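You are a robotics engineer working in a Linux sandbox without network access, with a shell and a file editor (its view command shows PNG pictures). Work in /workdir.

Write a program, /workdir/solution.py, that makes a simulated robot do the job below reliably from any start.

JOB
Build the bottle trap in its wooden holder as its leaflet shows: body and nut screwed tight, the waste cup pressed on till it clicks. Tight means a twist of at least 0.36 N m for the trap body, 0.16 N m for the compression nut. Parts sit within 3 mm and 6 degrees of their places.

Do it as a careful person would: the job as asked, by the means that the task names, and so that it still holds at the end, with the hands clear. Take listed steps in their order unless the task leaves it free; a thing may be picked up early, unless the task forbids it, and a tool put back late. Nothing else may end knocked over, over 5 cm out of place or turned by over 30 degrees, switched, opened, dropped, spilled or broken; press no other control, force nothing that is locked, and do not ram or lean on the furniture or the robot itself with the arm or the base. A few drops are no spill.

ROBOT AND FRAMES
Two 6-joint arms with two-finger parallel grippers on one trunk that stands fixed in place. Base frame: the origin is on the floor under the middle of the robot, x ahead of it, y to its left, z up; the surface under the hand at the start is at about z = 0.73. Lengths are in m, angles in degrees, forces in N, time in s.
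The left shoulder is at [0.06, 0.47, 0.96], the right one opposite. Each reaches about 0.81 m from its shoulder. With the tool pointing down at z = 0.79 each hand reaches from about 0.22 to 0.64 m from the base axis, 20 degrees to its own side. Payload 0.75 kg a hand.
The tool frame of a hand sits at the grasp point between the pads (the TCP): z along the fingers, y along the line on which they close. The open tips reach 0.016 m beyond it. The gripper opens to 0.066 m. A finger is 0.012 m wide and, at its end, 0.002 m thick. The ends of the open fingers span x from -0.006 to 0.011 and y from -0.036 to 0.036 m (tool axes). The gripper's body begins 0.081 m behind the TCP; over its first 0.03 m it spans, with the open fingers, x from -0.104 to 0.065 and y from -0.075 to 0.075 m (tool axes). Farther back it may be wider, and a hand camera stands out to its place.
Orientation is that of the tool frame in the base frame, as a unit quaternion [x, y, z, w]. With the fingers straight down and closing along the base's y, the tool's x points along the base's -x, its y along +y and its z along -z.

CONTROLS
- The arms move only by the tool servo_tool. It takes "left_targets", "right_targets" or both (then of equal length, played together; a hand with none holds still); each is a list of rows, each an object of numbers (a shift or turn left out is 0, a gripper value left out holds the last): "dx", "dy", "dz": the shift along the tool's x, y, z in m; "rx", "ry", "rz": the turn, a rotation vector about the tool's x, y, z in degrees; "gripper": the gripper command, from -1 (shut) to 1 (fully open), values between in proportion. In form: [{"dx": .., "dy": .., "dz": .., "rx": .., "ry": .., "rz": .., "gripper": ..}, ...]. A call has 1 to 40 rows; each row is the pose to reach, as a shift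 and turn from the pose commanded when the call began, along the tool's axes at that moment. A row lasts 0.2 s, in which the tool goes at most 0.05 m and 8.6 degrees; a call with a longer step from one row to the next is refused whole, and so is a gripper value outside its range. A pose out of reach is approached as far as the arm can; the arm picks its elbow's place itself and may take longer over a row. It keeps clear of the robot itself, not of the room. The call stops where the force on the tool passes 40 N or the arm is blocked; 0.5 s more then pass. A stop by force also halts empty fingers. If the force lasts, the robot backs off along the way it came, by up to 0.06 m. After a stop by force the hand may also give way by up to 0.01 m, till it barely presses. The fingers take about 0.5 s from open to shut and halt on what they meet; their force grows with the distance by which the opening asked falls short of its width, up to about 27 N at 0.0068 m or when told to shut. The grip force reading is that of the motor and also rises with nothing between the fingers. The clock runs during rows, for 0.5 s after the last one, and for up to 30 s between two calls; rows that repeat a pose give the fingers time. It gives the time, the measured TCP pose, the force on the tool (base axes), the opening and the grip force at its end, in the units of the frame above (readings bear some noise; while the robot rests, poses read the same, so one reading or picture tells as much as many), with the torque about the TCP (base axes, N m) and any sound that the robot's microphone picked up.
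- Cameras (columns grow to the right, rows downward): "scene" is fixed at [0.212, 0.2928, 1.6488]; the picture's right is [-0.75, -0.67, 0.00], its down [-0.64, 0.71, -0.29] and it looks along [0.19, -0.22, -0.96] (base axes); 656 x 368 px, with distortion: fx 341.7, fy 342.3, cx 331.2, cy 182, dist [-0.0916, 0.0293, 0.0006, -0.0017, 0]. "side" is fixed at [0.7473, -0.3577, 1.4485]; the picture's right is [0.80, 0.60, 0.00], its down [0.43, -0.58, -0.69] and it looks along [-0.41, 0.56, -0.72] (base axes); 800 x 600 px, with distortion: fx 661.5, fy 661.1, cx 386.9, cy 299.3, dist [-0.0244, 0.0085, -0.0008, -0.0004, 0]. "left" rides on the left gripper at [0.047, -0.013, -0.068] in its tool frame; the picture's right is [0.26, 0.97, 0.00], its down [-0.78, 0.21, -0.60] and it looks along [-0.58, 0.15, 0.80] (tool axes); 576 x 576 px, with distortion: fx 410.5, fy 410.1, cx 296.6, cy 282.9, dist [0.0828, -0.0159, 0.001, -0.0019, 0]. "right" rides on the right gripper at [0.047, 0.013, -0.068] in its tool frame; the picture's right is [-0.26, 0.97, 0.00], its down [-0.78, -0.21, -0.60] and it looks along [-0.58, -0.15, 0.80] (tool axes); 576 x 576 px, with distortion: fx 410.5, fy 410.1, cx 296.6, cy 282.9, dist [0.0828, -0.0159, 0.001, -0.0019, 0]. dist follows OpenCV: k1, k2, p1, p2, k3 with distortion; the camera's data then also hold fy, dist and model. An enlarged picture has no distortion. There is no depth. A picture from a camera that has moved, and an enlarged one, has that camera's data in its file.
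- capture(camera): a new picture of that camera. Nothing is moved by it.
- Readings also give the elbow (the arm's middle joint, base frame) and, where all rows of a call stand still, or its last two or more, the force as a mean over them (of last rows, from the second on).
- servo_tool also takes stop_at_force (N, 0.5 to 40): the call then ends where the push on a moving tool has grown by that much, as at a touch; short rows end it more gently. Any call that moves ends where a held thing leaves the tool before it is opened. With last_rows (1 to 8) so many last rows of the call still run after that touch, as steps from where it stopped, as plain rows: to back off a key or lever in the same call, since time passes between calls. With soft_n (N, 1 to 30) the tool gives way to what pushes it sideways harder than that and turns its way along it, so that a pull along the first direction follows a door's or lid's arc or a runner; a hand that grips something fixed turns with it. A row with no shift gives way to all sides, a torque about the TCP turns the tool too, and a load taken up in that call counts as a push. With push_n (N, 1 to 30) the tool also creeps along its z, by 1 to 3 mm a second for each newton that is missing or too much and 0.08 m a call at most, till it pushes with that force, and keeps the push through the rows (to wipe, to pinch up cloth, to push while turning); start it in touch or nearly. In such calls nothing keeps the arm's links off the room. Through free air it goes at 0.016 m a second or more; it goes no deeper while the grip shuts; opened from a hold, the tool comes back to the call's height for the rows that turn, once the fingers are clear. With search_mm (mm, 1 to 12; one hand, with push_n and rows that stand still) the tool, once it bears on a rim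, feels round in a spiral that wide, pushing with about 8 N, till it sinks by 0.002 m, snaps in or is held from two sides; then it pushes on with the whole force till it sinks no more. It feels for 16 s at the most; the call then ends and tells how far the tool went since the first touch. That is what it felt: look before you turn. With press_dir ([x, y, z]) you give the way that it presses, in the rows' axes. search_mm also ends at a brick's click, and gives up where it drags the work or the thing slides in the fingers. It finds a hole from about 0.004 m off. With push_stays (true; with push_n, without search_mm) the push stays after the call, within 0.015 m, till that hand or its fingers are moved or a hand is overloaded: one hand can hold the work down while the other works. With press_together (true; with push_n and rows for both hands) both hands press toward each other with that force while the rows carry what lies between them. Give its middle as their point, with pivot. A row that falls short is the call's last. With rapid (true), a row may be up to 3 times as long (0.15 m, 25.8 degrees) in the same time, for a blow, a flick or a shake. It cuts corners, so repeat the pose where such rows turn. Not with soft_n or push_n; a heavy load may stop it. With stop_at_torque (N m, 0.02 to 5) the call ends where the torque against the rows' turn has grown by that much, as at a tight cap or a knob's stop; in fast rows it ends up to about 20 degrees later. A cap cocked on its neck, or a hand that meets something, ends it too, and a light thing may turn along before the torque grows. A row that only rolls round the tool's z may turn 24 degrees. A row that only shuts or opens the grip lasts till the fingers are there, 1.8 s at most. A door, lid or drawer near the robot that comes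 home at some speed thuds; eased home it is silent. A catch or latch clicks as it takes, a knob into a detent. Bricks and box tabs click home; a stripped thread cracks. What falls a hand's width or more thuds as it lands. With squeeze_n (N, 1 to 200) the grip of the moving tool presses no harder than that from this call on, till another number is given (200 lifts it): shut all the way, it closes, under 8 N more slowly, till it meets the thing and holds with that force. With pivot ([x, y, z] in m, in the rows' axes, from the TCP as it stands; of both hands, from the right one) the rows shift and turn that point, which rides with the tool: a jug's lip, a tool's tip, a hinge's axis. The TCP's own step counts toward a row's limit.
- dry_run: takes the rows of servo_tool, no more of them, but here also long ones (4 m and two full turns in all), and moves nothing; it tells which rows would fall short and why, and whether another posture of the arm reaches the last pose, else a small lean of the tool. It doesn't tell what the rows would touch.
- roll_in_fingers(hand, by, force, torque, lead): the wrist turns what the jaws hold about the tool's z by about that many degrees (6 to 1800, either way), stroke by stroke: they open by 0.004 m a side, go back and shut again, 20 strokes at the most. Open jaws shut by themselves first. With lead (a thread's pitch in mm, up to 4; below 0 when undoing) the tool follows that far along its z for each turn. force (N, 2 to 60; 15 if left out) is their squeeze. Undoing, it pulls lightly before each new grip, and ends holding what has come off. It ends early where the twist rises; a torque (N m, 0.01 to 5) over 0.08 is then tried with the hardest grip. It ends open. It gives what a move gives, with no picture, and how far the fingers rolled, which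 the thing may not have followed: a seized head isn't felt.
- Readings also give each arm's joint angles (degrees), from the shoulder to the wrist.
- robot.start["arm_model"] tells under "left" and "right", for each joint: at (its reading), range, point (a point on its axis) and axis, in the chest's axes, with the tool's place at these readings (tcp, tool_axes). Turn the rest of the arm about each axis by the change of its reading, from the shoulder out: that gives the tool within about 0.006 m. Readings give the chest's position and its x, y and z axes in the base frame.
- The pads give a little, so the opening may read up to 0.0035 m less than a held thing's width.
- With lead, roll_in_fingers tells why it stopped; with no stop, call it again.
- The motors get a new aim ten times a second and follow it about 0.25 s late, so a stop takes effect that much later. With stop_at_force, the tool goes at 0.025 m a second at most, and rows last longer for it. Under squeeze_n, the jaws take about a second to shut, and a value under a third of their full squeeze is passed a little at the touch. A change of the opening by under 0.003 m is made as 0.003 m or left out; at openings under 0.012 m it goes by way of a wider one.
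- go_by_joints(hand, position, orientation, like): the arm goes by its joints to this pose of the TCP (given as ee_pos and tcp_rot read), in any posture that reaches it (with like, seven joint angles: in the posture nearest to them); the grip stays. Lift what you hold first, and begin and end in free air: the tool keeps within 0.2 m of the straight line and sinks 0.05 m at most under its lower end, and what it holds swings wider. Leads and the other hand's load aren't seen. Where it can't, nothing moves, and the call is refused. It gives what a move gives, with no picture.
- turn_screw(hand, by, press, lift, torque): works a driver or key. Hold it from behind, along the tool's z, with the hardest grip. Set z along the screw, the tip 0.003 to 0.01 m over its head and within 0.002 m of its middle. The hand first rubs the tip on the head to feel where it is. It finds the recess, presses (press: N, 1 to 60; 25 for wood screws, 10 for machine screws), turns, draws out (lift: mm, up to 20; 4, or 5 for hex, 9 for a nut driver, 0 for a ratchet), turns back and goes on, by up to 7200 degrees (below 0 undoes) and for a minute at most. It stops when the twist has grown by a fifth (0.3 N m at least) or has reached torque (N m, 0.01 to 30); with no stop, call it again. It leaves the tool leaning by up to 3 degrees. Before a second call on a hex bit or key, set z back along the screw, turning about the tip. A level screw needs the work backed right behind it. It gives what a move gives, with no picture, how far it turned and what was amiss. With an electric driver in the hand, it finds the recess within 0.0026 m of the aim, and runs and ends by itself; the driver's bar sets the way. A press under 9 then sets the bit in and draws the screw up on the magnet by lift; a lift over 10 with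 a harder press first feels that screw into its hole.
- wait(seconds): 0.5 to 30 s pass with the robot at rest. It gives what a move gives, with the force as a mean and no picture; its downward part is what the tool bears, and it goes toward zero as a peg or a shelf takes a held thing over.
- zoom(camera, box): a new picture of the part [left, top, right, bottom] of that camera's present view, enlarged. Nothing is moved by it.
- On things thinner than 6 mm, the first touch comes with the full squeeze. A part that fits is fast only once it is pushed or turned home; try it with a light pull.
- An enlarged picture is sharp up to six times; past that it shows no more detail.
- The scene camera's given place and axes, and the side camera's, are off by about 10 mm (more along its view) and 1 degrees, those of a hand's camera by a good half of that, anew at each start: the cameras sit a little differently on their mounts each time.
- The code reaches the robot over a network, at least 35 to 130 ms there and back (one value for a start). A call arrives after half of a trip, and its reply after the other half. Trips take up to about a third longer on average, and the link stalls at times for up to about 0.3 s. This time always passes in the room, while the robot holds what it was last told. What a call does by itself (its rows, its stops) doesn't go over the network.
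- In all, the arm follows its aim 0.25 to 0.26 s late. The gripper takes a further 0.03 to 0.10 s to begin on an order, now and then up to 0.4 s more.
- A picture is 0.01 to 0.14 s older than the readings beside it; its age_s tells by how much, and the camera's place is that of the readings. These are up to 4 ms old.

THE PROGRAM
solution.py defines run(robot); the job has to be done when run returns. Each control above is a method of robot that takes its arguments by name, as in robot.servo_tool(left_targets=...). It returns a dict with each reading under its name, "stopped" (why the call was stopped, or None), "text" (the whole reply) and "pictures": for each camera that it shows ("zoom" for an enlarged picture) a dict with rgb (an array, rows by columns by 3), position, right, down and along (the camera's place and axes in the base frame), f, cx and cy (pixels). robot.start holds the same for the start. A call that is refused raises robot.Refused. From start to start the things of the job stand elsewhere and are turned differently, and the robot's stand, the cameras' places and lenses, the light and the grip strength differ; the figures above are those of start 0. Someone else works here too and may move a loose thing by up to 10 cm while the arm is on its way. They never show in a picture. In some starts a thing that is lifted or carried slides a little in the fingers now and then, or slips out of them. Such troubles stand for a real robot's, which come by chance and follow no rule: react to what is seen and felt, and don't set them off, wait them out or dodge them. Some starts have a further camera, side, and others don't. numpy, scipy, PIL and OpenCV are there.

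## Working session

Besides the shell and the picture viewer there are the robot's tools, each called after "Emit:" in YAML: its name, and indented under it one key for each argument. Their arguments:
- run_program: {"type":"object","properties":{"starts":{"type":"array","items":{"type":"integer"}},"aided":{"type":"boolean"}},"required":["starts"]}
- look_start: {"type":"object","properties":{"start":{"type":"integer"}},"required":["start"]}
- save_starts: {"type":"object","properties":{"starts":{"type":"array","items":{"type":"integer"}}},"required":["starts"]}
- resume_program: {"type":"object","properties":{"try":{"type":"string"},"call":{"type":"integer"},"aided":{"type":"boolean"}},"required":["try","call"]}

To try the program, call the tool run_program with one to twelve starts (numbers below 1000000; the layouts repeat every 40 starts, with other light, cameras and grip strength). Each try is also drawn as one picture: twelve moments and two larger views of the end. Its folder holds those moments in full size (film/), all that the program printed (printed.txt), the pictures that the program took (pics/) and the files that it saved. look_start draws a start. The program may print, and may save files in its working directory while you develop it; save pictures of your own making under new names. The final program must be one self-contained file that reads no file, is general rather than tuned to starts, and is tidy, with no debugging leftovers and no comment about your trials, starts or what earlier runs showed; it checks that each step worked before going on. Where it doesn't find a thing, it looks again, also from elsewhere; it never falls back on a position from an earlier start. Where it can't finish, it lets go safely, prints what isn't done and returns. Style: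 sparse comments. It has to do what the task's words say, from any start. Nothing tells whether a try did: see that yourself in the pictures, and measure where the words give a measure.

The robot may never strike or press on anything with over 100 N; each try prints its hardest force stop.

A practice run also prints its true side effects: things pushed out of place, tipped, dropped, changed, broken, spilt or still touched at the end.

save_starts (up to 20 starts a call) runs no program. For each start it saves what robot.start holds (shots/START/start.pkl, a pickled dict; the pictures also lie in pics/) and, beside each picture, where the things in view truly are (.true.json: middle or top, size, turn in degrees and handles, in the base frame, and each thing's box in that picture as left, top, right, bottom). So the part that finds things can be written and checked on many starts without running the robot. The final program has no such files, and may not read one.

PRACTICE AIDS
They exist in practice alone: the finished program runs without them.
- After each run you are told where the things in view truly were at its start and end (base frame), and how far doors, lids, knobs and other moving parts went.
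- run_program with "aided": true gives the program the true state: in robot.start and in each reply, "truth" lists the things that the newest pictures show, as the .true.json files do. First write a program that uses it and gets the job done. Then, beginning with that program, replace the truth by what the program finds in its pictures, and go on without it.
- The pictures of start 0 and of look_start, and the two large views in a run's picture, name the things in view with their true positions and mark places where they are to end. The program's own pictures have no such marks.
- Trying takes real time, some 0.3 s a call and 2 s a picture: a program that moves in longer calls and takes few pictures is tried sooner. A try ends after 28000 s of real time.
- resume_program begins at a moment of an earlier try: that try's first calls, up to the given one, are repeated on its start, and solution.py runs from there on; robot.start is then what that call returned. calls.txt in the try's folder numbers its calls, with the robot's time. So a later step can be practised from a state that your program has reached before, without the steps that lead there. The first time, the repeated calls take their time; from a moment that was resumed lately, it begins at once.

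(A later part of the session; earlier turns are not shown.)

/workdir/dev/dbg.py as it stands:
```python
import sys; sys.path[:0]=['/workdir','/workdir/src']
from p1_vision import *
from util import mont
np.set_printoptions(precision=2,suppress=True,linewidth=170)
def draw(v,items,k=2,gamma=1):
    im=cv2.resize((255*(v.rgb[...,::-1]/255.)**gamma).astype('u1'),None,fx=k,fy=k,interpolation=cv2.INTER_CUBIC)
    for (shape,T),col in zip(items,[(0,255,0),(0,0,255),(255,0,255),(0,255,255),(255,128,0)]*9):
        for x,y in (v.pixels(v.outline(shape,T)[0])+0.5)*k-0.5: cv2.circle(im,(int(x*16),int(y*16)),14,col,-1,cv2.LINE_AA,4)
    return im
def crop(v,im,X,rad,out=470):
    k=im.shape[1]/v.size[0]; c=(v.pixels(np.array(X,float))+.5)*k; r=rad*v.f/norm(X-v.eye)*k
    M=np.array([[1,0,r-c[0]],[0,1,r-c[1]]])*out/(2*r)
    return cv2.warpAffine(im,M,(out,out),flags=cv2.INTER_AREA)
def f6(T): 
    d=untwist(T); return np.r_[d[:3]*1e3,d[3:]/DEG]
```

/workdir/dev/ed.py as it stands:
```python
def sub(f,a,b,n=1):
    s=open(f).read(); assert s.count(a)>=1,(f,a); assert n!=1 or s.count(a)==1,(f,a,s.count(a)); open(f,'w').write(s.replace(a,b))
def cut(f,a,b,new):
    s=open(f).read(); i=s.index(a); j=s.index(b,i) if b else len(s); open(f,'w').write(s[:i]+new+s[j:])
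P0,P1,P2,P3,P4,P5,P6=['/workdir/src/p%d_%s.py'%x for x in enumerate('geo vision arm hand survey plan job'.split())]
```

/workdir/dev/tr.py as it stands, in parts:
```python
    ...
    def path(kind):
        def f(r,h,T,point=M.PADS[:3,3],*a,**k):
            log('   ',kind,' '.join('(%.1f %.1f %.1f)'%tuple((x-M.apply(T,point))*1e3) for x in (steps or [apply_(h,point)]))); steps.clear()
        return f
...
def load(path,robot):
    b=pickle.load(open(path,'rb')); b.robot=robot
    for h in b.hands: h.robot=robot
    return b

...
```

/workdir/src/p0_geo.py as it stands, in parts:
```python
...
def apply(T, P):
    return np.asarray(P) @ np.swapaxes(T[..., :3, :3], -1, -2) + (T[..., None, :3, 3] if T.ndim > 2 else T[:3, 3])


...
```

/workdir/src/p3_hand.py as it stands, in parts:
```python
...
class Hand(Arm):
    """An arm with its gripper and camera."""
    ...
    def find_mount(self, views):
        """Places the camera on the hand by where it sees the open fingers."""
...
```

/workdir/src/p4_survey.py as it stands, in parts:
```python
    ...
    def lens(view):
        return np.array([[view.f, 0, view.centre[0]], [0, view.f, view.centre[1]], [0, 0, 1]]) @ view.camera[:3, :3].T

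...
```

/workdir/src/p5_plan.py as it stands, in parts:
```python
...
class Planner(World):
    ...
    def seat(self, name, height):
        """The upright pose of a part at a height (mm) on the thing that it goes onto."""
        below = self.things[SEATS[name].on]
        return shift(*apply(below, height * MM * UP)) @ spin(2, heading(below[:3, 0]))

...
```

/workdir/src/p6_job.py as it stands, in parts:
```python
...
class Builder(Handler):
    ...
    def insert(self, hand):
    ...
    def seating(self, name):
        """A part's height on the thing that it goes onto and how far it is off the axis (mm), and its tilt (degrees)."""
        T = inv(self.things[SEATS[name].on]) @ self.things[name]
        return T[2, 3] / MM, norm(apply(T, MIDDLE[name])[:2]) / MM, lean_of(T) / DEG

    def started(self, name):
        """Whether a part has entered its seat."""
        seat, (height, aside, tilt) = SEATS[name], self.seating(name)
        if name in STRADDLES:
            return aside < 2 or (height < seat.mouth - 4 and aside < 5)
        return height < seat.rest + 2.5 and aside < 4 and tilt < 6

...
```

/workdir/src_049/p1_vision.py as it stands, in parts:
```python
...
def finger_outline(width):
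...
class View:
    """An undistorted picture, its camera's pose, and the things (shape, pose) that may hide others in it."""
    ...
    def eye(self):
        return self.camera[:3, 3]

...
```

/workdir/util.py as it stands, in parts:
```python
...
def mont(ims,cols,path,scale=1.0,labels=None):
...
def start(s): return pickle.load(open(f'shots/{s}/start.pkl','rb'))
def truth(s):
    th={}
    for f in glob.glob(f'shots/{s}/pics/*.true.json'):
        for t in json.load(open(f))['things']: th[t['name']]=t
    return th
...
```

```bash
cd /workdir && cat t2.py; python - <<'E'
from util import *
t=truth(3); print(list(t)); print(t['trap bowl'])
import glob; print(glob.glob('shots/3/pics/*'))
E
```

```text
import sys,pickle,time; sys.path[:0]=['/workdir/dev','/workdir/src']
from p4_survey import *
from dbg import *
from util import truth
N={'bowl':'trap bowl','body':'trap body','tube':'inlet tube','nut':'compression nut','cup':'waste cup','strainer':'basket strainer','leaflet':'trap leaflet'}
ims=[]
class R: pass
for s in eval(sys.argv[1]):
    out,r,st=pickle.load(open(f'runs/033_start{s}/tiles.pkl','rb')); pics=[z for b,z in out]
    R.start=st; w=World(R); w.overview=lambda:pics
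    t=time.time(); seen=w.survey(); t1=time.time()-t;  w.survey(); t2=time.time()-t-t1
    th=truth(s); th.update({t['name']:t for t in r['truth']})
    d={n:apply(T,MIDDLE[n])-th[N.get(n,n)]['centre'] for n,T in w.things.items() if N.get(n,n) in th}
    m=np.median(list(d.values()),0)
    print(s,'%.1f %.1f'%(t1,t2),'missing',set(SHAPES)-set(w.things),'off',m*1e3,'yaw %.1f'%(heading(w.things['holder'][:3,0])/DEG),{n:np.round((x-m)*1e3).tolist() for n,x in d.items() if norm(x-m)>.005})
    pickle.dump(w.things,open(f'v/things{s}.pkl','wb'))
    fine=from_above([View(p,w.camera) for p in pics],.6*MM); im=draw(fine,[(SHAPES[n],T) for n,T in w.things.items() if n!='leaflet'],1)
    cv2.polylines(im,[fine.pixels(apply(w.things['leaflet'],[[0,-.21,0],[0,.21,0]])).astype('i4')],False,(0,0,255),2)
    y=int(fine.pixels(w.things['holder'][:3,3])[0]); ims.append(im[170:1100,max(0,y-640):y+520])
mont(ims[:4],2,'v/a.png',.62)
['trap bowl', 'bowl seal', 'inlet tube', 'tube seal', 'basket strainer', 'trap body', 'compression nut', 'waste cup', 'soap tank', 'seal rest', 'drip dish', 'bristle head', 'tank cap', 'tube stand']
{'name': 'trap bowl', 'centre': [0.582, 0.186, 0.76], 'size': [0.058, 0.058, 0.06], 'yaw': 3.0, 'tilt': 0, 'foot_top_z': [0.73, 0.79], 'box': [302, 329, 361, 404]}
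['shots/3/pics/000_scene.png', 'shots/3/pics/000_left.json', 'shots/3/pics/000_left.png', 'shots/3/pics/000_side.true.json', 'shots/3/pics/000_scene.json', 'shots/3/pics/000_scene.true.json', 'shots/3/pics/000_right.true.json', 'shots/3/pics/000_right.png', 'shots/3/pics/000_left.true.json', 'shots/3/pics/000_side.json', 'shots/3/pics/000_right.json', 'shots/3/pics/000_side.png']
```

Emit:
run_program:
  starts: [0,3,6,7,8,12]

```text
start 0: the program ran to its end; ended at 1113 s after 722 calls; force stops 0; side effects: none; picture: runs/051_start0/film.png
truly, at the start (base frame, m): trap bowl middle [0.604, 0.145, 0.76], turned -52.0 degrees; bowl seal middle [0.323, 0.187, 0.746], turned -105.0 degrees; inlet tube middle [0.454, -0.108, 0.782], turned 43.0 degrees; tube seal middle [0.302, 0.109, 0.747], turned -105.0 degrees; basket strainer middle [0.411, 0.327, 0.744], turned 158.0 degrees; trap body middle [0.558, 0.31, 0.756], turned 165.0 degrees; compression nut middle [0.421, 0.006, 0.742], turned 73.0 degrees; waste cup middle [0.334, -0.065, 0.749], turned 102.0 degrees; soap tank middle [0.31, 0.41, 0.753], turned -90.0 degrees; drip dish middle [0.395, 0.41, 0.738], turned -90.0 degrees; bristle head middle [0.49, 0.41, 0.749], turned -90.0 degrees; tube stand middle [0.525, -0.035, 0.747], turned -90.0 degrees; tank cap middle [0.565, 0.41, 0.739], turned -90.0 degrees; seal rest middle [0.314, 0.153, 0.737], turned -15.0 degrees
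truly, at the end (base frame, m): trap bowl middle [0.539, 0.278, 0.76], turned 60.0 degrees; bowl seal middle [0.54, 0.278, 0.776], turned 105.0 degrees; inlet tube middle [0.454, -0.108, 0.782], turned 43.0 degrees; tube seal middle [0.302, 0.109, 0.747], turned -105.0 degrees; basket strainer middle [0.411, 0.327, 0.744], turned 158.0 degrees; trap body middle [0.529, 0.272, 0.823], turned -147.0 degrees; compression nut middle [0.421, 0.006, 0.742], turned 73.0 degrees; waste cup middle [0.334, -0.065, 0.749], turned 102.0 degrees; green tea towel middle [0.401, 0.759, 0.754], its own corners [[0.395, 0.777, 0.733], [0.489, 0.649, 0.745], [0.32, 0.684, 0.733], [0.361, 0.892, 0.733]], 23% lying open; plate divider middle [0.375, -0.48, 0.778], turned -90.0 degrees; plate divider middle [0.415, -0.48, 0.778], turned -90.0 degrees; soap tank middle [0.31, 0.41, 0.753], turned -90.0 degrees; plate divider middle [0.455, -0.48, 0.778], turned -90.0 degrees; plate divider middle [0.495, -0.48, 0.778], turned -90.0 degrees; divider block middle [0.455, -0.48, 0.741], turned -90.0 degrees; drip dish middle [0.395, 0.41, 0.738], turned -90.0 degrees
Trouble: the body has missed its seat
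Trouble: the body does not go in
Trouble: the body does not go in
Trouble: the body is not where it was
Trouble: the body is nowhere to be seen
Trouble: the body is not where it was
Trouble: the body is nowhere to be seen
Trouble: the body is nowhere to be seen
Not fitted: body, tube, tube seal, nut, cup, strainer

start 3: the program ran to its end; ended at 942 s after 614 calls; force stops 0; side effects: none; picture: runs/051_start3/film.png
truly, at the start (base frame, m): trap bowl middle [0.582, 0.186, 0.76], turned 3.0 degrees; bowl seal middle [0.312, -0.036, 0.746], turned -84.0 degrees; inlet tube middle [0.368, -0.077, 0.753], turned 93.0 degrees; tube seal middle [0.321, -0.116, 0.747], turned -84.0 degrees; basket strainer middle [0.397, 0.053, 0.744], turned -53.0 degrees; trap body middle [0.656, -0.016, 0.756], turned 50.0 degrees; compression nut middle [0.672, -0.255, 0.742], turned -95.0 degrees; waste cup middle [0.669, -0.127, 0.749], turned -128.0 degrees; soap tank middle [0.36, 0.26, 0.753], turned -90.0 degrees; seal rest middle [0.316, -0.071, 0.737], turned 6.0 degrees; drip dish middle [0.445, 0.26, 0.738], turned -90.0 degrees; bristle head middle [0.54, 0.26, 0.749], turned -90.0 degrees; tank cap middle [0.615, 0.26, 0.739], turned -90.0 degrees; tube stand middle [0.575, -0.185, 0.747], turned -90.0 degrees
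truly, at the end (base frame, m): trap bowl middle [0.486, -0.06, 0.768], turned 29.0 degrees; bowl seal middle [0.486, -0.06, 0.784], turned 65.0 degrees; inlet tube middle [0.369, -0.078, 0.753], turned 94.0 degrees; tube seal middle [0.321, -0.116, 0.747], turned -84.0 degrees; basket strainer middle [0.397, 0.053, 0.744], turned -53.0 degrees; trap body middle [0.496, -0.066, 0.831], turned -29.0 degrees; compression nut middle [0.672, -0.255, 0.742], turned -95.0 degrees; waste cup middle [0.669, -0.127, 0.749], turned -128.0 degrees; plate divider middle [0.425, -0.63, 0.778], turned -90.0 degrees; plate divider middle [0.465, -0.63, 0.778], turned -90.0 degrees; green tea towel middle [0.451, 0.609, 0.754], its own corners [[0.445, 0.627, 0.733], [0.539, 0.499, 0.745], [0.37, 0.534, 0.733], [0.411, 0.742, 0.733]], 23% lying open; plate divider middle [0.505, -0.63, 0.778], turned -90.0 degrees; divider block middle [0.505, -0.63, 0.741], turned -90.0 degrees; plate divider middle [0.545, -0.63, 0.778], turned -90.0 degrees
Trouble: the bowl is not where it was
Trouble: the body has missed its seat
Trouble: the body has missed its seat
Trouble: the body has missed its seat
Trouble: the body has missed its seat
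Trouble: the body has missed its seat
Trouble: the body has missed its seat
Trouble: the body has missed its seat
Trouble: the body has missed its seat
Not fitted: body, tube, tube seal, nut, cup, strainer

start 6: the program ran to its end; ended at 907 s after 629 calls; force stops 5, the hardest at 46 N; side effects: bt body is still touched; picture: runs/051_start6/film.png
truly, at the start (base frame, m): trap bowl middle [0.385, -0.234, 0.76], turned -101.0 degrees; bowl seal middle [0.322, -0.076, 0.746], turned -87.0 degrees; inlet tube middle [0.623, -0.09, 0.748], turned -30.0 degrees; tube seal middle [0.326, -0.155, 0.747], turned -87.0 degrees; basket strainer middle [0.415, 0.108, 0.744], turned -118.0 degrees; trap body middle [0.559, 0.021, 0.756], turned 146.0 degrees; compression nut middle [0.341, 0.015, 0.742], turned -104.0 degrees; waste cup middle [0.497, -0.323, 0.749], turned -106.0 degrees; soap tank middle [0.31, 0.21, 0.753], turned -90.0 degrees; drip dish middle [0.395, 0.21, 0.738], turned -90.0 degrees; seal rest middle [0.323, -0.11, 0.737], turned 3.0 degrees; bristle head middle [0.49, 0.21, 0.749], turned -90.0 degrees; tank cap middle [0.565, 0.21, 0.739], turned -90.0 degrees; tube stand middle [0.574, -0.182, 0.747], turned -93.0 degrees
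truly, at the end (base frame, m): trap bowl middle [0.367, -0.293, 0.76], turned 139.0 degrees; bowl seal middle [0.367, -0.293, 0.776], turned 103.0 degrees; inlet tube middle [0.623, -0.09, 0.748], turned -30.0 degrees; tube seal middle [0.326, -0.155, 0.747], turned -87.0 degrees; basket strainer middle [0.415, 0.108, 0.744], turned -118.0 degrees; trap body middle [0.356, -0.3, 0.823], turned -149.0 degrees; compression nut middle [0.341, 0.015, 0.742], turned -104.0 degrees; waste cup middle [0.497, -0.323, 0.749], turned -106.0 degrees; seal rest middle [0.323, -0.11, 0.737], turned 3.0 degrees; tube stand middle [0.574, -0.182, 0.747], turned -93.0 degrees; green tea towel middle [0.401, 0.559, 0.754], its own corners [[0.395, 0.577, 0.733], [0.488, 0.449, 0.745], [0.32, 0.485, 0.733], [0.36, 0.693, 0.733]], 23% lying open; plate divider middle [0.375, -0.68, 0.778], turned -90.0 degrees; plate divider middle [0.415, -0.68, 0.778], turned -90.0 degrees; plate divider middle [0.455, -0.68, 0.778], turned -90.0 degrees; divider block middle [0.455, -0.68, 0.741], turned -90.0 degrees; plate divider middle [0.495, -0.68, 0.778], turned -90.0 degrees
Trouble: the body has missed its seat
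Trouble: the body does not go in
Trouble: the right arm was stopped: stopped in row 34 (right hand): the force on the tool passed its limit at 46 N (the readings are from after the stop); the commanded pose is now the measured one
Trouble: the right arm was stopped: stopped in row 23 (right hand): the force on the tool passed its limit at 41 N (the readings are from after the stop); the commanded pose is now the measured one
Trouble: the right arm was stopped: stopped in row 10 (right hand): the force on the tool passed its limit at 43 N (the readings are from after the stop); the commanded pose is now the measured one
Trouble: the body is not where it was
Trouble: the body has missed its seat
Trouble: the body does not go in
Not fitted: body, tube, tube seal, nut, cup, strainer
Trouble: the right arm was stopped: stopped in row 15 (right hand): the force on the tool passed its limit at 43 N (the readings are from after the stop); the commanded pose is now the measured one
Trouble: the right arm was stopped: stopped in row 5 (right hand): the force on the tool passed its limit at 46 N (the readings are from after the stop); the commanded pose is now the measured one

start 7: the program ran to its end; ended at 935 s after 681 calls; force stops 0; side effects: none; picture: runs/051_start7/film.png
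truly, at the start (base frame, m): trap bowl middle [0.298, 0.042, 0.76], turned 98.0 degrees; bowl seal middle [0.319, -0.075, 0.746], turned -90.0 degrees; inlet tube middle [0.489, -0.339, 0.782], turned 46.0 degrees; tube seal middle [0.32, -0.155, 0.747], turned -90.0 degrees; basket strainer middle [0.391, 0.076, 0.744], turned -159.0 degrees; trap body middle [0.528, 0.05, 0.756], turned 3.0 degrees; compression nut middle [0.548, -0.074, 0.742], turned -68.0 degrees; waste cup middle [0.375, -0.275, 0.749], turned -36.0 degrees; soap tank middle [0.31, 0.21, 0.753], turned -90.0 degrees; drip dish middle [0.395, 0.21, 0.738], turned -90.0 degrees; seal rest middle [0.32, -0.11, 0.737], turned 0.0 degrees; bristle head middle [0.49, 0.21, 0.749], turned -90.0 degrees; tube stand middle [0.525, -0.235, 0.747], turned -90.0 degrees; tank cap middle [0.565, 0.21, 0.739], turned -90.0 degrees; trap leaflet middle [0.724, -0.103, 0.863], turned -94.0 degrees
truly, at the end (base frame, m): trap bowl middle [0.416, 0.116, 0.76], turned 86.0 degrees; bowl seal middle [0.417, 0.115, 0.776], turned -161.0 degrees; inlet tube middle [0.489, -0.339, 0.782], turned 46.0 degrees; tube seal middle [0.32, -0.155, 0.747], turned -90.0 degrees; basket strainer middle [0.366, 0.002, 0.744], turned -177.0 degrees; trap body middle [0.426, 0.11, 0.823], turned -30.0 degrees; compression nut middle [0.31, -0.35, 0.742], turned 12.0 degrees; waste cup middle [0.375, -0.275, 0.749], turned -36.0 degrees; plate divider middle [0.375, -0.68, 0.778], turned -90.0 degrees; plate divider middle [0.415, -0.68, 0.778], turned -90.0 degrees; plate divider middle [0.455, -0.68, 0.778], turned -90.0 degrees; green tea towel middle [0.401, 0.559, 0.754], its own corners [[0.395, 0.577, 0.733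], [0.488, 0.449, 0.745], [0.32, 0.485, 0.733], [0.36, 0.693, 0.733]], 23% lying open; plate divider middle [0.495, -0.68, 0.778], turned -90.0 degrees; divider block middle [0.455, -0.68, 0.741], turned -90.0 degrees; plate divider middle [0.535, -0.68, 0.778], turned -90.0 degrees
Trouble: the body has missed its seat
Trouble: the body does not go in
Trouble: the body is not where it was
Trouble: the body does not go in
Trouble: the body is not where it was
Trouble: the body is not where it was
Trouble: the body is not where it was
Trouble: the body is not where it was
Not fitted: body, tube, tube seal, nut, cup, strainer

start 8: the program ran to its end; ended at 1204 s after 728 calls; force stops 0; side effects: none; picture: runs/051_start8/film.png
truly, at the start (base frame, m): trap bowl middle [0.37, 0.236, 0.76], turned 66.0 degrees; bowl seal middle [0.307, 0.11, 0.746], turned -90.0 degrees; inlet tube middle [0.512, -0.104, 0.782], turned 55.0 degrees; tube seal middle [0.307, 0.03, 0.747], turned -90.0 degrees; basket strainer middle [0.278, 0.212, 0.744], turned 33.0 degrees; trap body middle [0.565, 0.225, 0.756], turned 73.0 degrees; compression nut middle [0.396, -0.093, 0.742], turned -66.0 degrees; waste cup middle [0.573, 0.105, 0.749], turned 164.0 degrees; seal rest middle [0.307, 0.075, 0.737], turned 0.0 degrees; bristle head middle [0.49, 0.41, 0.749], turned -90.0 degrees; tube stand middle [0.525, -0.035, 0.747], turned -90.0 degrees; drip dish middle [0.395, 0.41, 0.738], turned -90.0 degrees; soap tank middle [0.31, 0.41, 0.753], turned -90.0 degrees; tank cap middle [0.565, 0.41, 0.739], turned -90.0 degrees; trap leaflet middle [0.765, 0.111, 0.863], turned -88.0 degrees
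truly, at the end (base frame, m): trap bowl middle [0.526, 0.269, 0.76], turned 62.0 degrees; bowl seal middle [0.526, 0.269, 0.776], turned 21.0 degrees; inlet tube middle [0.512, -0.104, 0.782], turned 55.0 degrees; tube seal middle [0.307, 0.03, 0.747], turned -90.0 degrees; basket strainer middle [0.278, 0.212, 0.744], turned 33.0 degrees; trap body middle [0.516, 0.275, 0.823], turned 152.0 degrees; compression nut middle [0.396, -0.093, 0.742], turned -66.0 degrees; waste cup middle [0.573, 0.105, 0.749], turned 164.0 degrees; plate divider middle [0.375, -0.48, 0.778], turned -90.0 degrees; green tea towel middle [0.401, 0.759, 0.754], its own corners [[0.395, 0.777, 0.733], [0.488, 0.649, 0.745], [0.32, 0.685, 0.733], [0.36, 0.893, 0.733]], 23% lying open; plate divider middle [0.415, -0.48, 0.778], turned -90.0 degrees; soap tank middle [0.31, 0.41, 0.753], turned -90.0 degrees; plate divider middle [0.455, -0.48, 0.778], turned -90.0 degrees; plate divider middle [0.495, -0.48, 0.778], turned -90.0 degrees; divider block middle [0.455, -0.48, 0.741], turned -90.0 degrees; drip dish middle [0.395, 0.41, 0.738], turned -90.0 degrees
Trouble: the body has missed its seat
Trouble: the body does not go in
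Trouble: the body is not where it was
Trouble: the body is nowhere to be seen
Trouble: the body is nowhere to be seen
Trouble: the body is nowhere to be seen
Trouble: the body is nowhere to be seen
Trouble: the body is nowhere to be seen
Not fitted: body, tube, tube seal, nut, cup, strainer

start 12: the program ran to its end; ended at 1280 s after 669 calls; force stops 0; side effects: none; picture: runs/051_start12/film.png
truly, at the start (base frame, m): trap bowl middle [0.578, 0.06, 0.76], turned 135.0 degrees; bowl seal middle [0.258, 0.005, 0.746], turned -85.0 degrees; inlet tube middle [0.387, 0.014, 0.79], turned 54.0 degrees; tube seal middle [0.265, -0.075, 0.747], turned -85.0 degrees; basket strainer middle [0.311, 0.22, 0.744], turned 167.0 degrees; trap body middle [0.593, 0.217, 0.756], turned -99.0 degrees; compression nut middle [0.607, -0.125, 0.742], turned 150.0 degrees; waste cup middle [0.454, 0.191, 0.749], turned -55.0 degrees; seal rest middle [0.261, -0.03, 0.737], turned 5.0 degrees; tube stand middle [0.525, -0.085, 0.747], turned -90.0 degrees; soap tank middle [0.31, 0.36, 0.753], turned -90.0 degrees; drip dish middle [0.395, 0.36, 0.738], turned -90.0 degrees; bristle head middle [0.49, 0.36, 0.749], turned -90.0 degrees
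truly, at the end (base frame, m): trap bowl middle [0.545, 0.264, 0.76], turned 114.0 degrees; bowl seal middle [0.546, 0.264, 0.776], turned 42.0 degrees; inlet tube middle [0.281, 0.13, 0.782], turned 34.0 degrees; tube seal middle [0.265, -0.075, 0.747], turned -85.0 degrees; basket strainer middle [0.311, 0.22, 0.744], turned 167.0 degrees; trap body middle [0.557, 0.265, 0.823], turned 5.0 degrees; compression nut middle [0.607, -0.125, 0.742], turned 150.0 degrees; waste cup middle [0.454, 0.191, 0.749], turned -55.0 degrees; plate divider middle [0.375, -0.53, 0.778], turned -90.0 degrees; green tea towel middle [0.401, 0.709, 0.754], its own corners [[0.395, 0.727, 0.733], [0.488, 0.599, 0.745], [0.32, 0.635, 0.733], [0.36, 0.843, 0.733]], 23% lying open; plate divider middle [0.415, -0.53, 0.778], turned -90.0 degrees; plate divider middle [0.455, -0.53, 0.778], turned -90.0 degrees; plate divider middle [0.495, -0.53, 0.778], turned -90.0 degrees; divider block middle [0.455, -0.53, 0.741], turned -90.0 degrees; soap tank middle [0.31, 0.36, 0.753], turned -90.0 degrees; plate divider middle [0.535, -0.53, 0.778], turned -90.0 degrees
Trouble: the tube is not where it was
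Trouble: the tube is not where it was
Trouble: the body has missed its seat
Trouble: the body does not go in
Trouble: the body is not where it was
Trouble: the body is nowhere to be seen
Trouble: the body is nowhere to be seen
Trouble: the body is nowhere to be seen
Trouble: the body is nowhere to be seen
Trouble: the body is nowhere to be seen
Not fitted: body, tube, tube seal, nut, cup, strainer
```

```bash
cd /workdir && python - <<'E'
import sys; sys.path.insert(0,'dev')
from ed import *
sub(P6,"norm(apply(T, MIDDLE[name])[:2]) / MM","norm(apply(T, MIDDLE[name] * UP)[:2]) / MM")
sub(P6,"return height < seat.rest + 2.5 and aside < 4 and tilt < 6","return height < seat.rest + 3.5 and aside < 5 and tilt < 8")
E
for s in 3 12 7; do echo == $s; awk '/missed its seat/{exit} {print}' runs/051_start$s/log.txt | grep -v "^    [slg]\|^checkpoint\|^survey missing set()\|^  stroke\|^  mount\|^insert\|^   load" | cut -c1-170; done
```

```text
== 3
calibrated left rms [2. 1. 2. 0. 1. 0.] /10 off [-0.1  0.1 -0.  -0.  -0.7 -2.1] stand [20.  -2.6  3. ] 1.2 cam [-1.5  1.  -5.4] t=105 c=48
calibrated right rms [2. 1. 3. 1. 1. 1.] /10 off [-0.  -0.5 -0.  -2.8  0.4 -1.9] stand [45.3 -4.4  0.6] 0.3 cam [ 0.1 -0.3  0.3] t=213 c=82
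take bowl left w 49 lean 40 [ 40.9  55.3  61.3 -45.1  61.1  99.5] t=220 c=95
  see FAIL spot bowl 0.09 625 #1
   !! take: the bowl is not where it was
let go [None, None]
take bowl left w 49 lean 40 [  19.6   57.4   57.3   40.7   78.6 -112.2] t=238 c=114
  see spot bowl d [-0.9 -0.1  0.7  0.5 -0.1  0. ] at [542.2 173.2 730.7] lean 0.5 0.70 526 #2 tone 0.64 -0.30
  see spot bowl d [ 0.2  0.3  0.1  0.3 -0.1  0. ] at [542.2 173.  730.8] lean 0.4 0.66 847 #3 tone 0.45 -0.29
  see check_load bowl d [-0.4  0.5  0.1  0.1 -0.3  0. ] at [539.9 174.5 776.1] lean 0.5 0.64 692 #4 tone 0.35 -0.28
  see check_load bowl d [ 0.1 -0.2 -0.1 -0.1 -0.1 -0. ] at [519.8 -52.7 778.5] lean 0.0 0.67 703 #5 tone 0.36 -0.28
  see inspect bowl d [-0.1  0.1 -0.8  0.5  0.2  0. ] at [520.5 -54.1 738.6] lean 0.1 0.65 771 #6 tone 0.43 -0.29
  inspect bowl [8.6 1.  0. ] t=308 c=158
take bowl seal right w 4 lean 0 [-58.9  49.   71.9   3.3  59.   42.3] t=316 c=171
  see spot bowl seal d [ 0.5 -0.3  0.6 -0.2  0.2 -0. ] at [346.8 -33.4 744.6] lean 0.2 0.80 562 #7 tone -0.63 -0.31
  see spot bowl seal d [-0.1 -0.   0.1 -0.2  0.1  0. ] at [346.8 -33.4 744.8] lean 0.2 0.73 388 #8 tone -0.51 -0.30
  see check_load bowl seal d [ 0.6  0.5  0.5 -0.1  1.2  0.1] at [346.6 -33.6 790.2] lean 1.5 0.77 396 #9 tone -0.65 -0.32
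  see check_load bowl seal d [ 0.  -0.  -0.2 -0.  -0.3  0.2] at [520.1 -54.1 824. ] lean 0.5 0.75 385 #10 tone -0.44 -0.29
  see check_load bowl seal d [ 0.   0.  -0.1  0.2 -0.3 -0. ] at [518.1 -55.1 800.2] lean 0.8 0.75 384 #11 tone -0.49 -0.29
  see check_load bowl seal d [-0.   0.  -0.1 -0.1  0.1  0.1] at [520.5 -55.  817.1] lean 0.3 0.75 386 #12 tone -0.45 -0.30
  see check_load bowl seal d [ 0.   0.  -0.2  0.1 -0.4  0.2] at [520.1 -54.5 797.7] lean 0.8 0.73 389 #13 tone -0.46 -0.29
  see inspect bowl seal d [ -0.8  -0.1 -15.2   0.    1.   -0. ] at [520.5 -54.2 782.5] lean 0.3 0.77 436 #14 tone -0.66 -0.33
  see inspect bowl d [ 0.7 -0.2 -0.5 -0.2 -0.1 -0. ] at [521.1 -53.5 738.1] lean 0.3 0.61 786 #15 tone 0.25 -0.24
  inspect bowl seal [44.3  0.7  0. ] t=391 c=224
take body left w 59 lean 51 [  42.    68.5   45.8  -25.4   17.6 -159.4] t=398 c=237
  see spot body d [-0.1  0.1 -0.5  0.1 -0.1  0. ] at [651.3  10.7 759.2] lean 90.0 0.70 658 #16 tone 0.53 -0.27
  see spot body d [-0.   0.3 -0.  -0.   0.  -0.1] at [651.3  10.7 759.5] lean 90.0 0.66 813 #17 tone 0.52 -0.27
  see check_load body d [ 0.4  0.9  0.6 -0.  -0.3 -0.3] at [650.7  12.6 799.2] lean 90.4 0.67 535 #18 tone 0.57 -0.27
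set down body t=431 c=256
take body left w 42 lean 56 [  23.    52.4   84.    47.2   83.8 -107.5] t=462 c=280
  see spot body d [ 0.5  0.  -1.7 -0.7  0.   0.3] at [350.  115.5 759.6] lean 90.4 0.62 480 #19 tone -0.12 -0.28
  see spot body d [-0.2  0.4  0.1  0.1 -0.  -0.2] at [350.2 115.5 760.1] lean 90.5 0.59 632 #20 tone -0.22 -0.29
  see check_load body d [ 0.7 -0.2 -0.4  0.1 -0.5 -1.5] at [348.9 116.  804. ] lean 90.3 0.62 346 #21 tone -0.20 -0.28
  see check_load body d [ 0.2  0.1  0.6  0.  -0.2  0.5] at [519.9 -51.2 819.7] lean 0.3 0.64 345 #22 tone -0.21 -0.27
  see inspect body d [-0.9  0.3  0.5  0.5 -0.2  0.2] at [520.3 -54.1 791.6] lean 0.4 0.61 640 #23 tone 0.02 -0.27
  inspect body [53.4 10.2  0. ] t=521 c=316
== 12
calibrated left rms [3. 1. 9. 1. 1. 1.] /10 off [-0.  -0.1  0.2  2.9 -0.3 -2.8] stand [ 21.5 -13.    0.9] 0.4 cam [-0.1 -0.9  0.5] t=100 c=43
calibrated right rms [2. 2. 5. 2. 2. 1.] /10 off [ 0.   0.   0.5 -1.4  0.2  1.5] stand [ 21.5 -18.6   2.8] -0.5 cam [ -1.9   6.1 -15.6] t=210 c=79
take tube left w 32 lean 10 [ 54.3  44.   65.8   0.2  61.3 -14.7] t=217 c=86
  see FAIL spot tube 0.50 330 #1
   !! take: the tube is not where it was
let go [None, None]
take tube left w 32 lean 10 [ 54.3  44.   65.8   0.2  61.3 -14.7] t=236 c=99
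  see FAIL spot tube 0.48 316 #2
   !! take: the tube is not where it was
let go [None, None]
take tube left w 32 lean 10 [ 54.3  43.9  65.8   0.2  61.2 -14.7] t=256 c=112
  see spot tube d [-1.2  0.5  4.1  0.9  0.8 -0. ] at [405.9  -4.5 734.2] lean 1.3 0.51 324 #3 tone -0.30 -0.32
  see spot tube d [-1.6  1.   3.5 -0.2 -0.1 -0. ] at [406.   -5.1 737.7] lean 0.2 0.72 399 #4 tone -0.42 -0.33
  see check_load tube d [-0.3 -0.8  0.3 -0.3  0.1  0. ] at [405.5  -5.5 783.8] lean 0.2 0.71 273 #5 tone -0.59 -0.35
set down tube t=280 c=128
take bowl left w 49 lean 30 [ 36.4  57.2  53.4  11.1  42.2 -24.5] t=302 c=146
  see spot bowl d [-0.9 -1.1  0.6 -0.   0.1  0. ] at [597.7  39.2 730.6] lean 0.1 0.70 479 #6 tone 0.10 -0.23
  see spot bowl d [-0.1  0.   0.1 -0.   0.1 -0. ] at [597.6  39.2 730.7] lean 0.1 0.65 800 #7 tone 0.04 -0.24
  see check_load bowl d [-0.4  0.  -0.1 -0.1  0.2 -0. ] at [598.6  38.8 776.1] lean 0.3 0.62 656 #8 tone -0.03 -0.23
  see check_load bowl d [ 0.2 -0.1 -0.1 -0.1 -0.1  0. ] at [453.3  21.1 777.6] lean 0.2 0.68 655 #9 tone 0.03 -0.22
  see inspect bowl d [ 0.5  0.   0.2 -0.1  0.1 -0. ] at [455.   20.7 738.6] lean 0.0 0.71 767 #10 tone 0.39 -0.23
  inspect bowl [8.6 1.  0. ] t=348 c=176
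take bowl seal left w 4 lean 0 [ 65.3  49.   71.9  -3.   59.5 -22.3] t=355 c=183
  see spot bowl seal d [ 0.4  0.6 -0.3 -0.   0.1 -0. ] at [276.7 -12.8 743.8] lean 0.2 0.78 676 #11 tone -0.58 -0.32
  see spot bowl seal d [-0.3 -0.   0.2 -0.1 -0.1  0. ] at [276.4 -12.9 744. ] lean 0.1 0.76 451 #12 tone -0.57 -0.33
  see check_load bowl seal d [ 0.4 -1.1  1.  -0.2  2.  -0. ] at [278.3 -14.5 791.8] lean 1.7 0.76 422 #13 tone -0.62 -0.34
  see check_load bowl seal d [ 0.  -0.  -0.3  0.  -0.5 -0. ] at [456.4  21.2 823.8] lean 0.4 0.78 422 #14 tone -0.66 -0.36
  see check_load bowl seal d [ 0.   0.  -0.3 -0.1 -0.6 -0. ] at [454.3  20.8 797.6] lean 0.7 0.79 422 #15 tone -0.69 -0.33
  see inspect bowl seal d [ -0.1  -1.5 -15.6   0.1   0.5   0. ] at [455.8  21.1 782. ] lean 0.2 0.73 386 #16 tone -0.69 -0.37
  see inspect bowl d [ 0.2  0.6 -1.1  0.1 -0.1  0. ] at [455.6  20.9 737.5] lean 0.2 0.67 816 #17 tone 0.28 -0.25
  inspect bowl seal [44.5  0.4  0. ] t=403 c=217
take body left w 42 lean 37 [ 37.9  46.1  84.8 -55.1  42.   63. ] t=411 c=224
  see spot body d [ 1.3  0.2 -0.6 -0.1 -0.1  0.3] at [655.2 200.9 759.2] lean 90.6 0.63 514 #18 tone 0.12 -0.24
  see spot body d [-0.4 -0.2 -0.2 -0.   0.   0.1] at [655.4 201.3 759.1] lean 90.5 0.63 530 #19 tone -0.02 -0.25
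  see check_load body d [-0.9  2.  -1.9  0.6  1.3  0.7] at [657.5 199.9 806.9] lean 91.4 0.67 288 #20 tone -0.13 -0.26
  see check_load body d [ 0.1 -0.1  0.2 -0.2 -0.  -0.2] at [455.7  21.3 821.8] lean 0.1 0.68 283 #21 tone 0.15 -0.21
  see inspect body d [ 0.   1.  -0.5  0.7 -0.4 -0.2] at [455.3  21.1 790.4] lean 0.7 0.65 617 #22 tone 0.38 -0.23
  inspect body [52.9 10.8  0. ] t=471 c=261
== 7
calibrated left rms [2. 3. 2. 1. 1. 1.] /10 off [ 0.1  0.4 -0.1 -4.4  0.7  0.7] stand [-2.4 -6.7  3.5] -1.5 cam [-0.2  0.   0.1] t=101 c=46
calibrated right rms [2. 2. 4. 1. 1. 1.] /10 off [ 0.   0.1  0.   0.5 -0.   0.2] stand [-9.7 -2.5  1.4] -0.2 cam [ 0.1 -0.2 -0.1] t=177 c=76
take nut right w 53 lean 20 [-38.8  57.9  56.5  -1.2  45.8   1.6] t=183 c=89
  see spot nut d [-0.1 -0.3  0.  -0.  -0.   0. ] at [540.3 -79.8 730.2] lean 0.2 0.72 508 #1 tone 0.47 -0.26
  see spot nut d [ 0.1 -0.   0.3 -0.   0.   0. ] at [540.4 -79.8 730.4] lean 0.0 0.62 538 #2 tone 0.39 -0.26
  see check_load nut d [-0.2 -0.2  0.3 -0.1  0.2 -0. ] at [540.6 -79.7 774.5] lean 0.4 0.58 523 #3 tone 0.12 -0.26
set down nut t=206 c=103
take bowl right w 49 lean 20 [-68.4  42.7  79.   13.9  41.5 -37.8] t=232 c=126
  see spot bowl d [ 0.1 -0.5  0.7 -0.   0.2  0. ] at [291.   38.4 730.7] lean 0.2 0.78 546 #4 tone 0.27 -0.28
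  see spot bowl d [-0.2  0.2  0.   0.2  0.1 -0. ] at [291.   38.6 730.7] lean 0.2 0.62 875 #5 tone -0.03 -0.27
  see check_load bowl d [ 1.5 -0.3  0.4  0.3 -0.1 -0. ] at [291.8  37.9 775.7] lean 0.2 0.66 643 #6 tone 0.01 -0.26
  see check_load bowl d [ 0.2 -0.  -0.  -0.  -0.2  0. ] at [ 428.6 -115.9  778.8] lean 0.4 0.70 651 #7 tone -0.01 -0.27
  see inspect bowl d [ 0.3  0.1  0.1  0.1 -0.2  0. ] at [ 427.4 -114.2  738.5] lean 0.2 0.73 755 #8 tone 0.56 -0.25
  inspect bowl [8.5 0.4 0. ] t=285 c=161
take bowl seal right w 4 lean 0 [-59.7  38.8  92.2  -0.2  49.1  30.1] t=293 c=174
  see spot bowl seal d [0.2 0.2 0.2 0.2 0.1 0. ] at [312.  -79.2 744.3] lean 0.1 0.81 683 #9 tone -0.69 -0.40
  see spot bowl seal d [ 0.1 -0.2  0.3  0.2  0.2  0. ] at [312.1 -79.4 744.5] lean 0.2 0.77 489 #10 tone -0.69 -0.37
  see check_load bowl seal d [-1.4 -0.4  1.7 -0.  -1.6 -0. ] at [311.  -79.1 792.7] lean 1.5 0.80 338 #11 tone -0.79 -0.41
  see check_load bowl seal d [ 0.   0.  -0.2 -0.   0.2  0. ] at [ 427.  -114.1  824.3] lean 0.3 0.80 339 #12 tone -0.77 -0.42
  see check_load bowl seal d [-0.1  0.  -0.3  0.   0.8 -0. ] at [ 426.8 -115.7  798.6] lean 1.0 0.83 340 #13 tone -0.70 -0.39
  see check_load bowl seal d [-0.  -0.  -0.1 -0.   0.1  0. ] at [ 426.1 -114.6  813. ] lean 0.4 0.79 340 #14 tone -0.74 -0.40
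  see check_load bowl seal d [-0.  -0.  -0.1 -0.   0.3 -0. ] at [ 427.4 -114.1  798.7] lean 0.3 0.81 340 #15 tone -0.76 -0.40
  see inspect bowl seal d [  1.3  -1.1 -16.2  -0.1  -0.3  -0. ] at [ 428.6 -115.2  782.5] lean 0.1 0.78 396 #16 tone -0.53 -0.37
  see inspect bowl d [ 1.6 -1.3 -0.6  0.  -0.4  0. ] at [ 429.4 -113.6  737.9] lean 0.4 0.80 635 #17 tone 0.31 -0.26
  inspect bowl seal [44.6  1.3  0. ] t=353 c=225
take body right w 42 lean 40 [-38.4  61.5  53.5 -43.1  42.2  83.7] t=359 c=238
  see spot body d [-0.2  0.3  0.2  0.7  0.3  1.2] at [508.2  84.6 759.4] lean 90.6 0.67 508 #18 tone 0.26 -0.26
  see spot body d [ 0.   0.1 -0.4 -0.   0.2  0.2] at [508.2  84.9 759.6] lean 90.6 0.64 587 #19 tone -0.16 -0.23
  see check_load body d [0.4 0.6 0.2 0.1 0.1 0.8] at [509.3  84.6 803.7] lean 90.6 0.71 331 #20 tone -0.36 -0.29
  see check_load body d [-0.4 -0.   0.2 -0.1  0.2 -2.6] at [ 429.9 -112.9  824. ] lean 0.4 0.69 332 #21 tone 0.04 -0.23
  see inspect body d [-1.2  1.3 -0.2  0.5  0.6  0.6] at [ 426.7 -113.9  790.7] lean 0.9 0.62 556 #22 tone 0.14 -0.25
  inspect body [52.8 10.2  0. ] t=413 c=271
```

```bash
cd /workdir && grep -h "mount\|calibrated" runs/051_*/log.txt runs/049_*/log.txt | cut -c1-170; head -c 600 runs/051_start12/calls.txt; ls runs/051_start12/pics | head -70 | tr '\n' ' '
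```

```text
  mount 0.95
calibrated left rms [2. 2. 1. 1. 1. 1.] /10 off [ 0.  -0.2  0.7 -0.4 -0.   1.5] stand [ 0.2 -3.3  2. ] -0.2 cam [-0.4 -0.4 -0.3] t=98 c=48
  mount 0.74
calibrated right rms [1. 2. 4. 1. 1. 0.] /10 off [-0.   0.3 -0.3  0.1 -1.2 -1. ] stand [-7.8 -2.8  1.9] 0.0 cam [ 0.1 -1.2 -0.4] t=184 c=80
  mount 0.69
calibrated left rms [3. 1. 9. 1. 1. 1.] /10 off [-0.  -0.1  0.2  2.9 -0.3 -2.8] stand [ 21.5 -13.    0.9] 0.4 cam [-0.1 -0.9  0.5] t=100 c=43
  mount 0.64
calibrated right rms [2. 2. 5. 2. 2. 1.] /10 off [ 0.   0.   0.5 -1.4  0.2  1.5] stand [ 21.5 -18.6   2.8] -0.5 cam [ -1.9   6.1 -15.6] t=210 c=79
  mount 0.65
calibrated left rms [2. 1. 2. 0. 1. 0.] /10 off [-0.1  0.1 -0.  -0.  -0.7 -2.1] stand [20.  -2.6  3. ] 1.2 cam [-1.5  1.  -5.4] t=105 c=48
  mount 0.77
calibrated right rms [2. 1. 3. 1. 1. 1.] /10 off [-0.  -0.5 -0.  -2.8  0.4 -1.9] stand [45.3 -4.4  0.6] 0.3 cam [ 0.1 -0.3  0.3] t=213 c=82
  mount 0.75
calibrated left rms [2. 1. 2. 1. 1. 0.] /10 off [ 0.1  0.1  0.  -1.   2.  -0. ] stand [ 0.7 22.   1.3] -1.4 cam [ 0.1 -0.5 -0.1] t=105 c=46
  mount 0.96
calibrated right rms [2. 1. 3. 1. 1. 1.] /10 off [ 0.1 -0.4  0.5 -3.5  1.  -0.7] stand [-19.2  20.5   1.2] -2.2 cam [-0.1 -0.4 -0.5] t=190 c=77
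  mount 0.89
calibrated left rms [2. 3. 2. 1. 1. 1.] /10 off [ 0.1  0.4 -0.1 -4.4  0.7  0.7] stand [-2.4 -6.7  3.5] -1.5 cam [-0.2  0.   0.1] t=101 c=46
  mount 0.94
calibrated right rms [2. 2. 4. 1. 1. 1.] /10 off [ 0.   0.1  0.   0.5 -0.   0.2] stand [-9.7 -2.5  1.4] -0.2 cam [ 0.1 -0.2 -0.1] t=177 c=76
  mount 0.74
calibrated left rms [2. 2. 2. 1. 1. 1.] /10 off [ 0.   0.   0.5 -0.7 -1.2  0.2] stand [  8.  -20.4   1.8] -0.4 cam [ 0.   1.  -0.4] t=110 c=49
  mount 0.95
calibrated right rms [1. 3. 5. 1. 1. 0.] /10 off [ 0.   0.  -0.  -1.3  1.5  0.2] stand [ 12.2 -20.8   3.2] -0.7 cam [-0.3  0.2 -0. ] t=204 c=80
  mount 0.95
calibrated left rms [2. 1. 2. 1. 1. 1.] /10 off [ 0.  -0.   0.8 -0.4 -0.   1.4] stand [-0.4 -3.7  1.8] -0.1 cam [-0.3 -0.5 -0.1] t=98 c=48
  mount 0.74
calibrated right rms [2. 2. 5. 2. 1. 1.] /10 off [ 0.   0.1 -0.1  0.1 -1.2 -1. ] stand [-8.4 -2.3  1.5] -0.0 cam [ 0.1 -0.9 -0.1] t=184 c=79
  mount 0.92
calibrated left rms [2. 2. 2. 1. 1. 1.] /10 off [ 0.   0.1 -0.3 -0.1  1.5 -1.2] stand [ 13.7 -16.4   2.3] -0.9 cam [-0.   0.  -0.3] t=255 c=126
  mount 0.93
calibrated right rms [2. 3. 3. 1. 1. 1.] /10 off [ 0.  -0.1  0.1 -0.2 -0.3 -2.7] stand [ -4.9 -17.4   0.8] -0.8 cam [ 0.   1.1 -0.6] t=345 c=157
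  mount 0.64
calibrated left rms [1. 1. 1. 1. 1. 0.] /10 off [-0.1  0.1  0.1 -0.  -0.8 -2. ] stand [21.  -1.9  2.7] 1.1 cam [-1.6  0.8 -5.2] t=104 c=47
  mount 0.77
calibrated right rms [1. 2. 5. 1. 1. 1.] /10 off [-0.  -0.6  0.1 -2.8  0.4 -1.9] stand [45.4 -4.5  0.3] 0.4 cam [ 0.1 -0.5  0.5] t=216 c=81
  mount 0.95
calibrated left rms [2. 2. 2. 1. 1. 0.] /10 off [ 0.   0.2  0.2 -2.7 -0.7 -0.1] stand [  6.9 -21.5   2. ] -0.5 cam [-0.3 -0.7 -0.2] t=99 c=44
  mount 0.92
calibrated right rms [2. 2. 3. 1. 1. 1.] /10 off [ 0.   0.   0.4 -1.3 -0.2 -0.7] stand [ 13.1 -20.    1.9] -0.1 cam [-0.1 -0.2 -0.3] t=193 c=75
1 0.8 s go_by_joints
2 1.6 s go_by_joints
3 6.4 s servo_tool
4 11.6 s servo_tool
5 11.7 s zoom
6 11.7 s zoom
7 11.8 s zoom
8 11.9 s zoom
9 12.0 s zoom
10 12.1 s zoom
11 12.1 s zoom
12 12.2 s zoom
13 12.3 s zoom
14 25.4 s servo_tool
15 26.4 s servo_tool
16 26.4 s capture
17 31.5 s servo_tool
18 32.5 s servo_tool
19 32.6 s capture
20 41.6 s servo_tool
21 43.4 s servo_tool
22 44.4 s servo_tool
23 44.5 s capture
24 53.3 s servo_tool
25 57.5 s servo_tool
26 58.5 s servo_tool
27 58.6 s capture
28 67.5 s servo_tool
29 71.4 s servo_tool
30 72.4 s servo_tool
31 72.5 s capture
32 79.7 s servo_tool
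33 80000_left.json 000_left.png 000_right.json 000_right.png 000_scene.json 000_scene.png 000_side.json 000_side.png 007_zoom.json 007_zoom.png 008_zoom.json 008_zoom.png 009_zoom.json 009_zoom.png 010_zoom.json 010_zoom.png 011_zoom.json 011_zoom.png 012_zoom.json 012_zoom.png 013_zoom.json 013_zoom.png 014_zoom.json 014_zoom.png 015_zoom.json 015_zoom.png 019_left.json 019_left.png 023_left.json 023_left.png 028_left.json 028_left.png 034_left.json 034_left.png 039_left.json 039_left.png 044_left.json 044_left.png 048_left.json 048_left.png 052_left.json 052_left.png 056_left.json 056_left.png 062_right.json 062_right.png 066_right.json 066_right.png 071_right.json 071_right.png 075_right.json 075_right.png 079_right.json 079_right.png 084_right.json 084_right.png 089_right.json 089_right.png 094_right.json 094_right.png 099_right.json 099_right.png 102_right.json 102_right.png 105_zoom.json 105_zoom.png 106_zoom.json 106_zoom.png 107_zoom.json 107_zoom.png 
```

```bash
cd /workdir && cat > t19.py <<'E'
import sys,json,glob; sys.path[:0]=['dev','src']
from p6_job import *
from dbg import *
import pickle
from util import start
def loadpic(f):
    d=json.load(open(f[:-4]+'.json')); d['rgb']=cv2.imread(f)[...,::-1].copy(); return d
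class R:
    Refused=KeyError
    def go_by_joints(s,**k): raise KeyError
def setup(run,s,side):
    r=R(); r.start=start(s); h=Hand(r,side)
    views=[View(loadpic(f)) for f in sorted(glob.glob(f'runs/{run}_start{s}/pics/*_{side}.png'))[1:10]]
    return h,views
if __name__=='__main__':
  ims=[]
  for run,s,side in [('051',12,'right'),('051',12,'left'),('051',3,'left'),('051',0,'right'),('051',6,'left'),('051',0,'left')]:
    h,views=setup(run,s,side); m0=h.mount.copy(); sc=h.find_mount(views)
    rgb=np.median([v.rgb for v in views],0).astype('u1')
    v=View(dict({k:h.lens[k] for k in('position','right','down','along','f','cx','cy')},rgb=rgb),h.mount)
    ims.append(draw(v,[(finger_outline(h.width),np.eye(4))],1,.6)); print(s,side,sc,(h.mount[:3,3]-m0[:3,3])*1e3)
  mont(ims,3,'v/a.png',.8)
E
python t19.py
```

```text
12 right 0.6483357673737632 [ 6.42  1.65 -1.18]
12 left 0.6910730750082379 [ 4.47 -0.17 -3.68]
3 left 0.6497909850601064 [ 6.67 -1.73 -3.55]
0 right 0.7390384404904669 [-1.5 -3.8 -0.5]
6 left 0.7510328618450262 [-5.21 -0.95  1.81]
0 left 0.9480236895951484 [ 2.56 -2.43  2.08]
```

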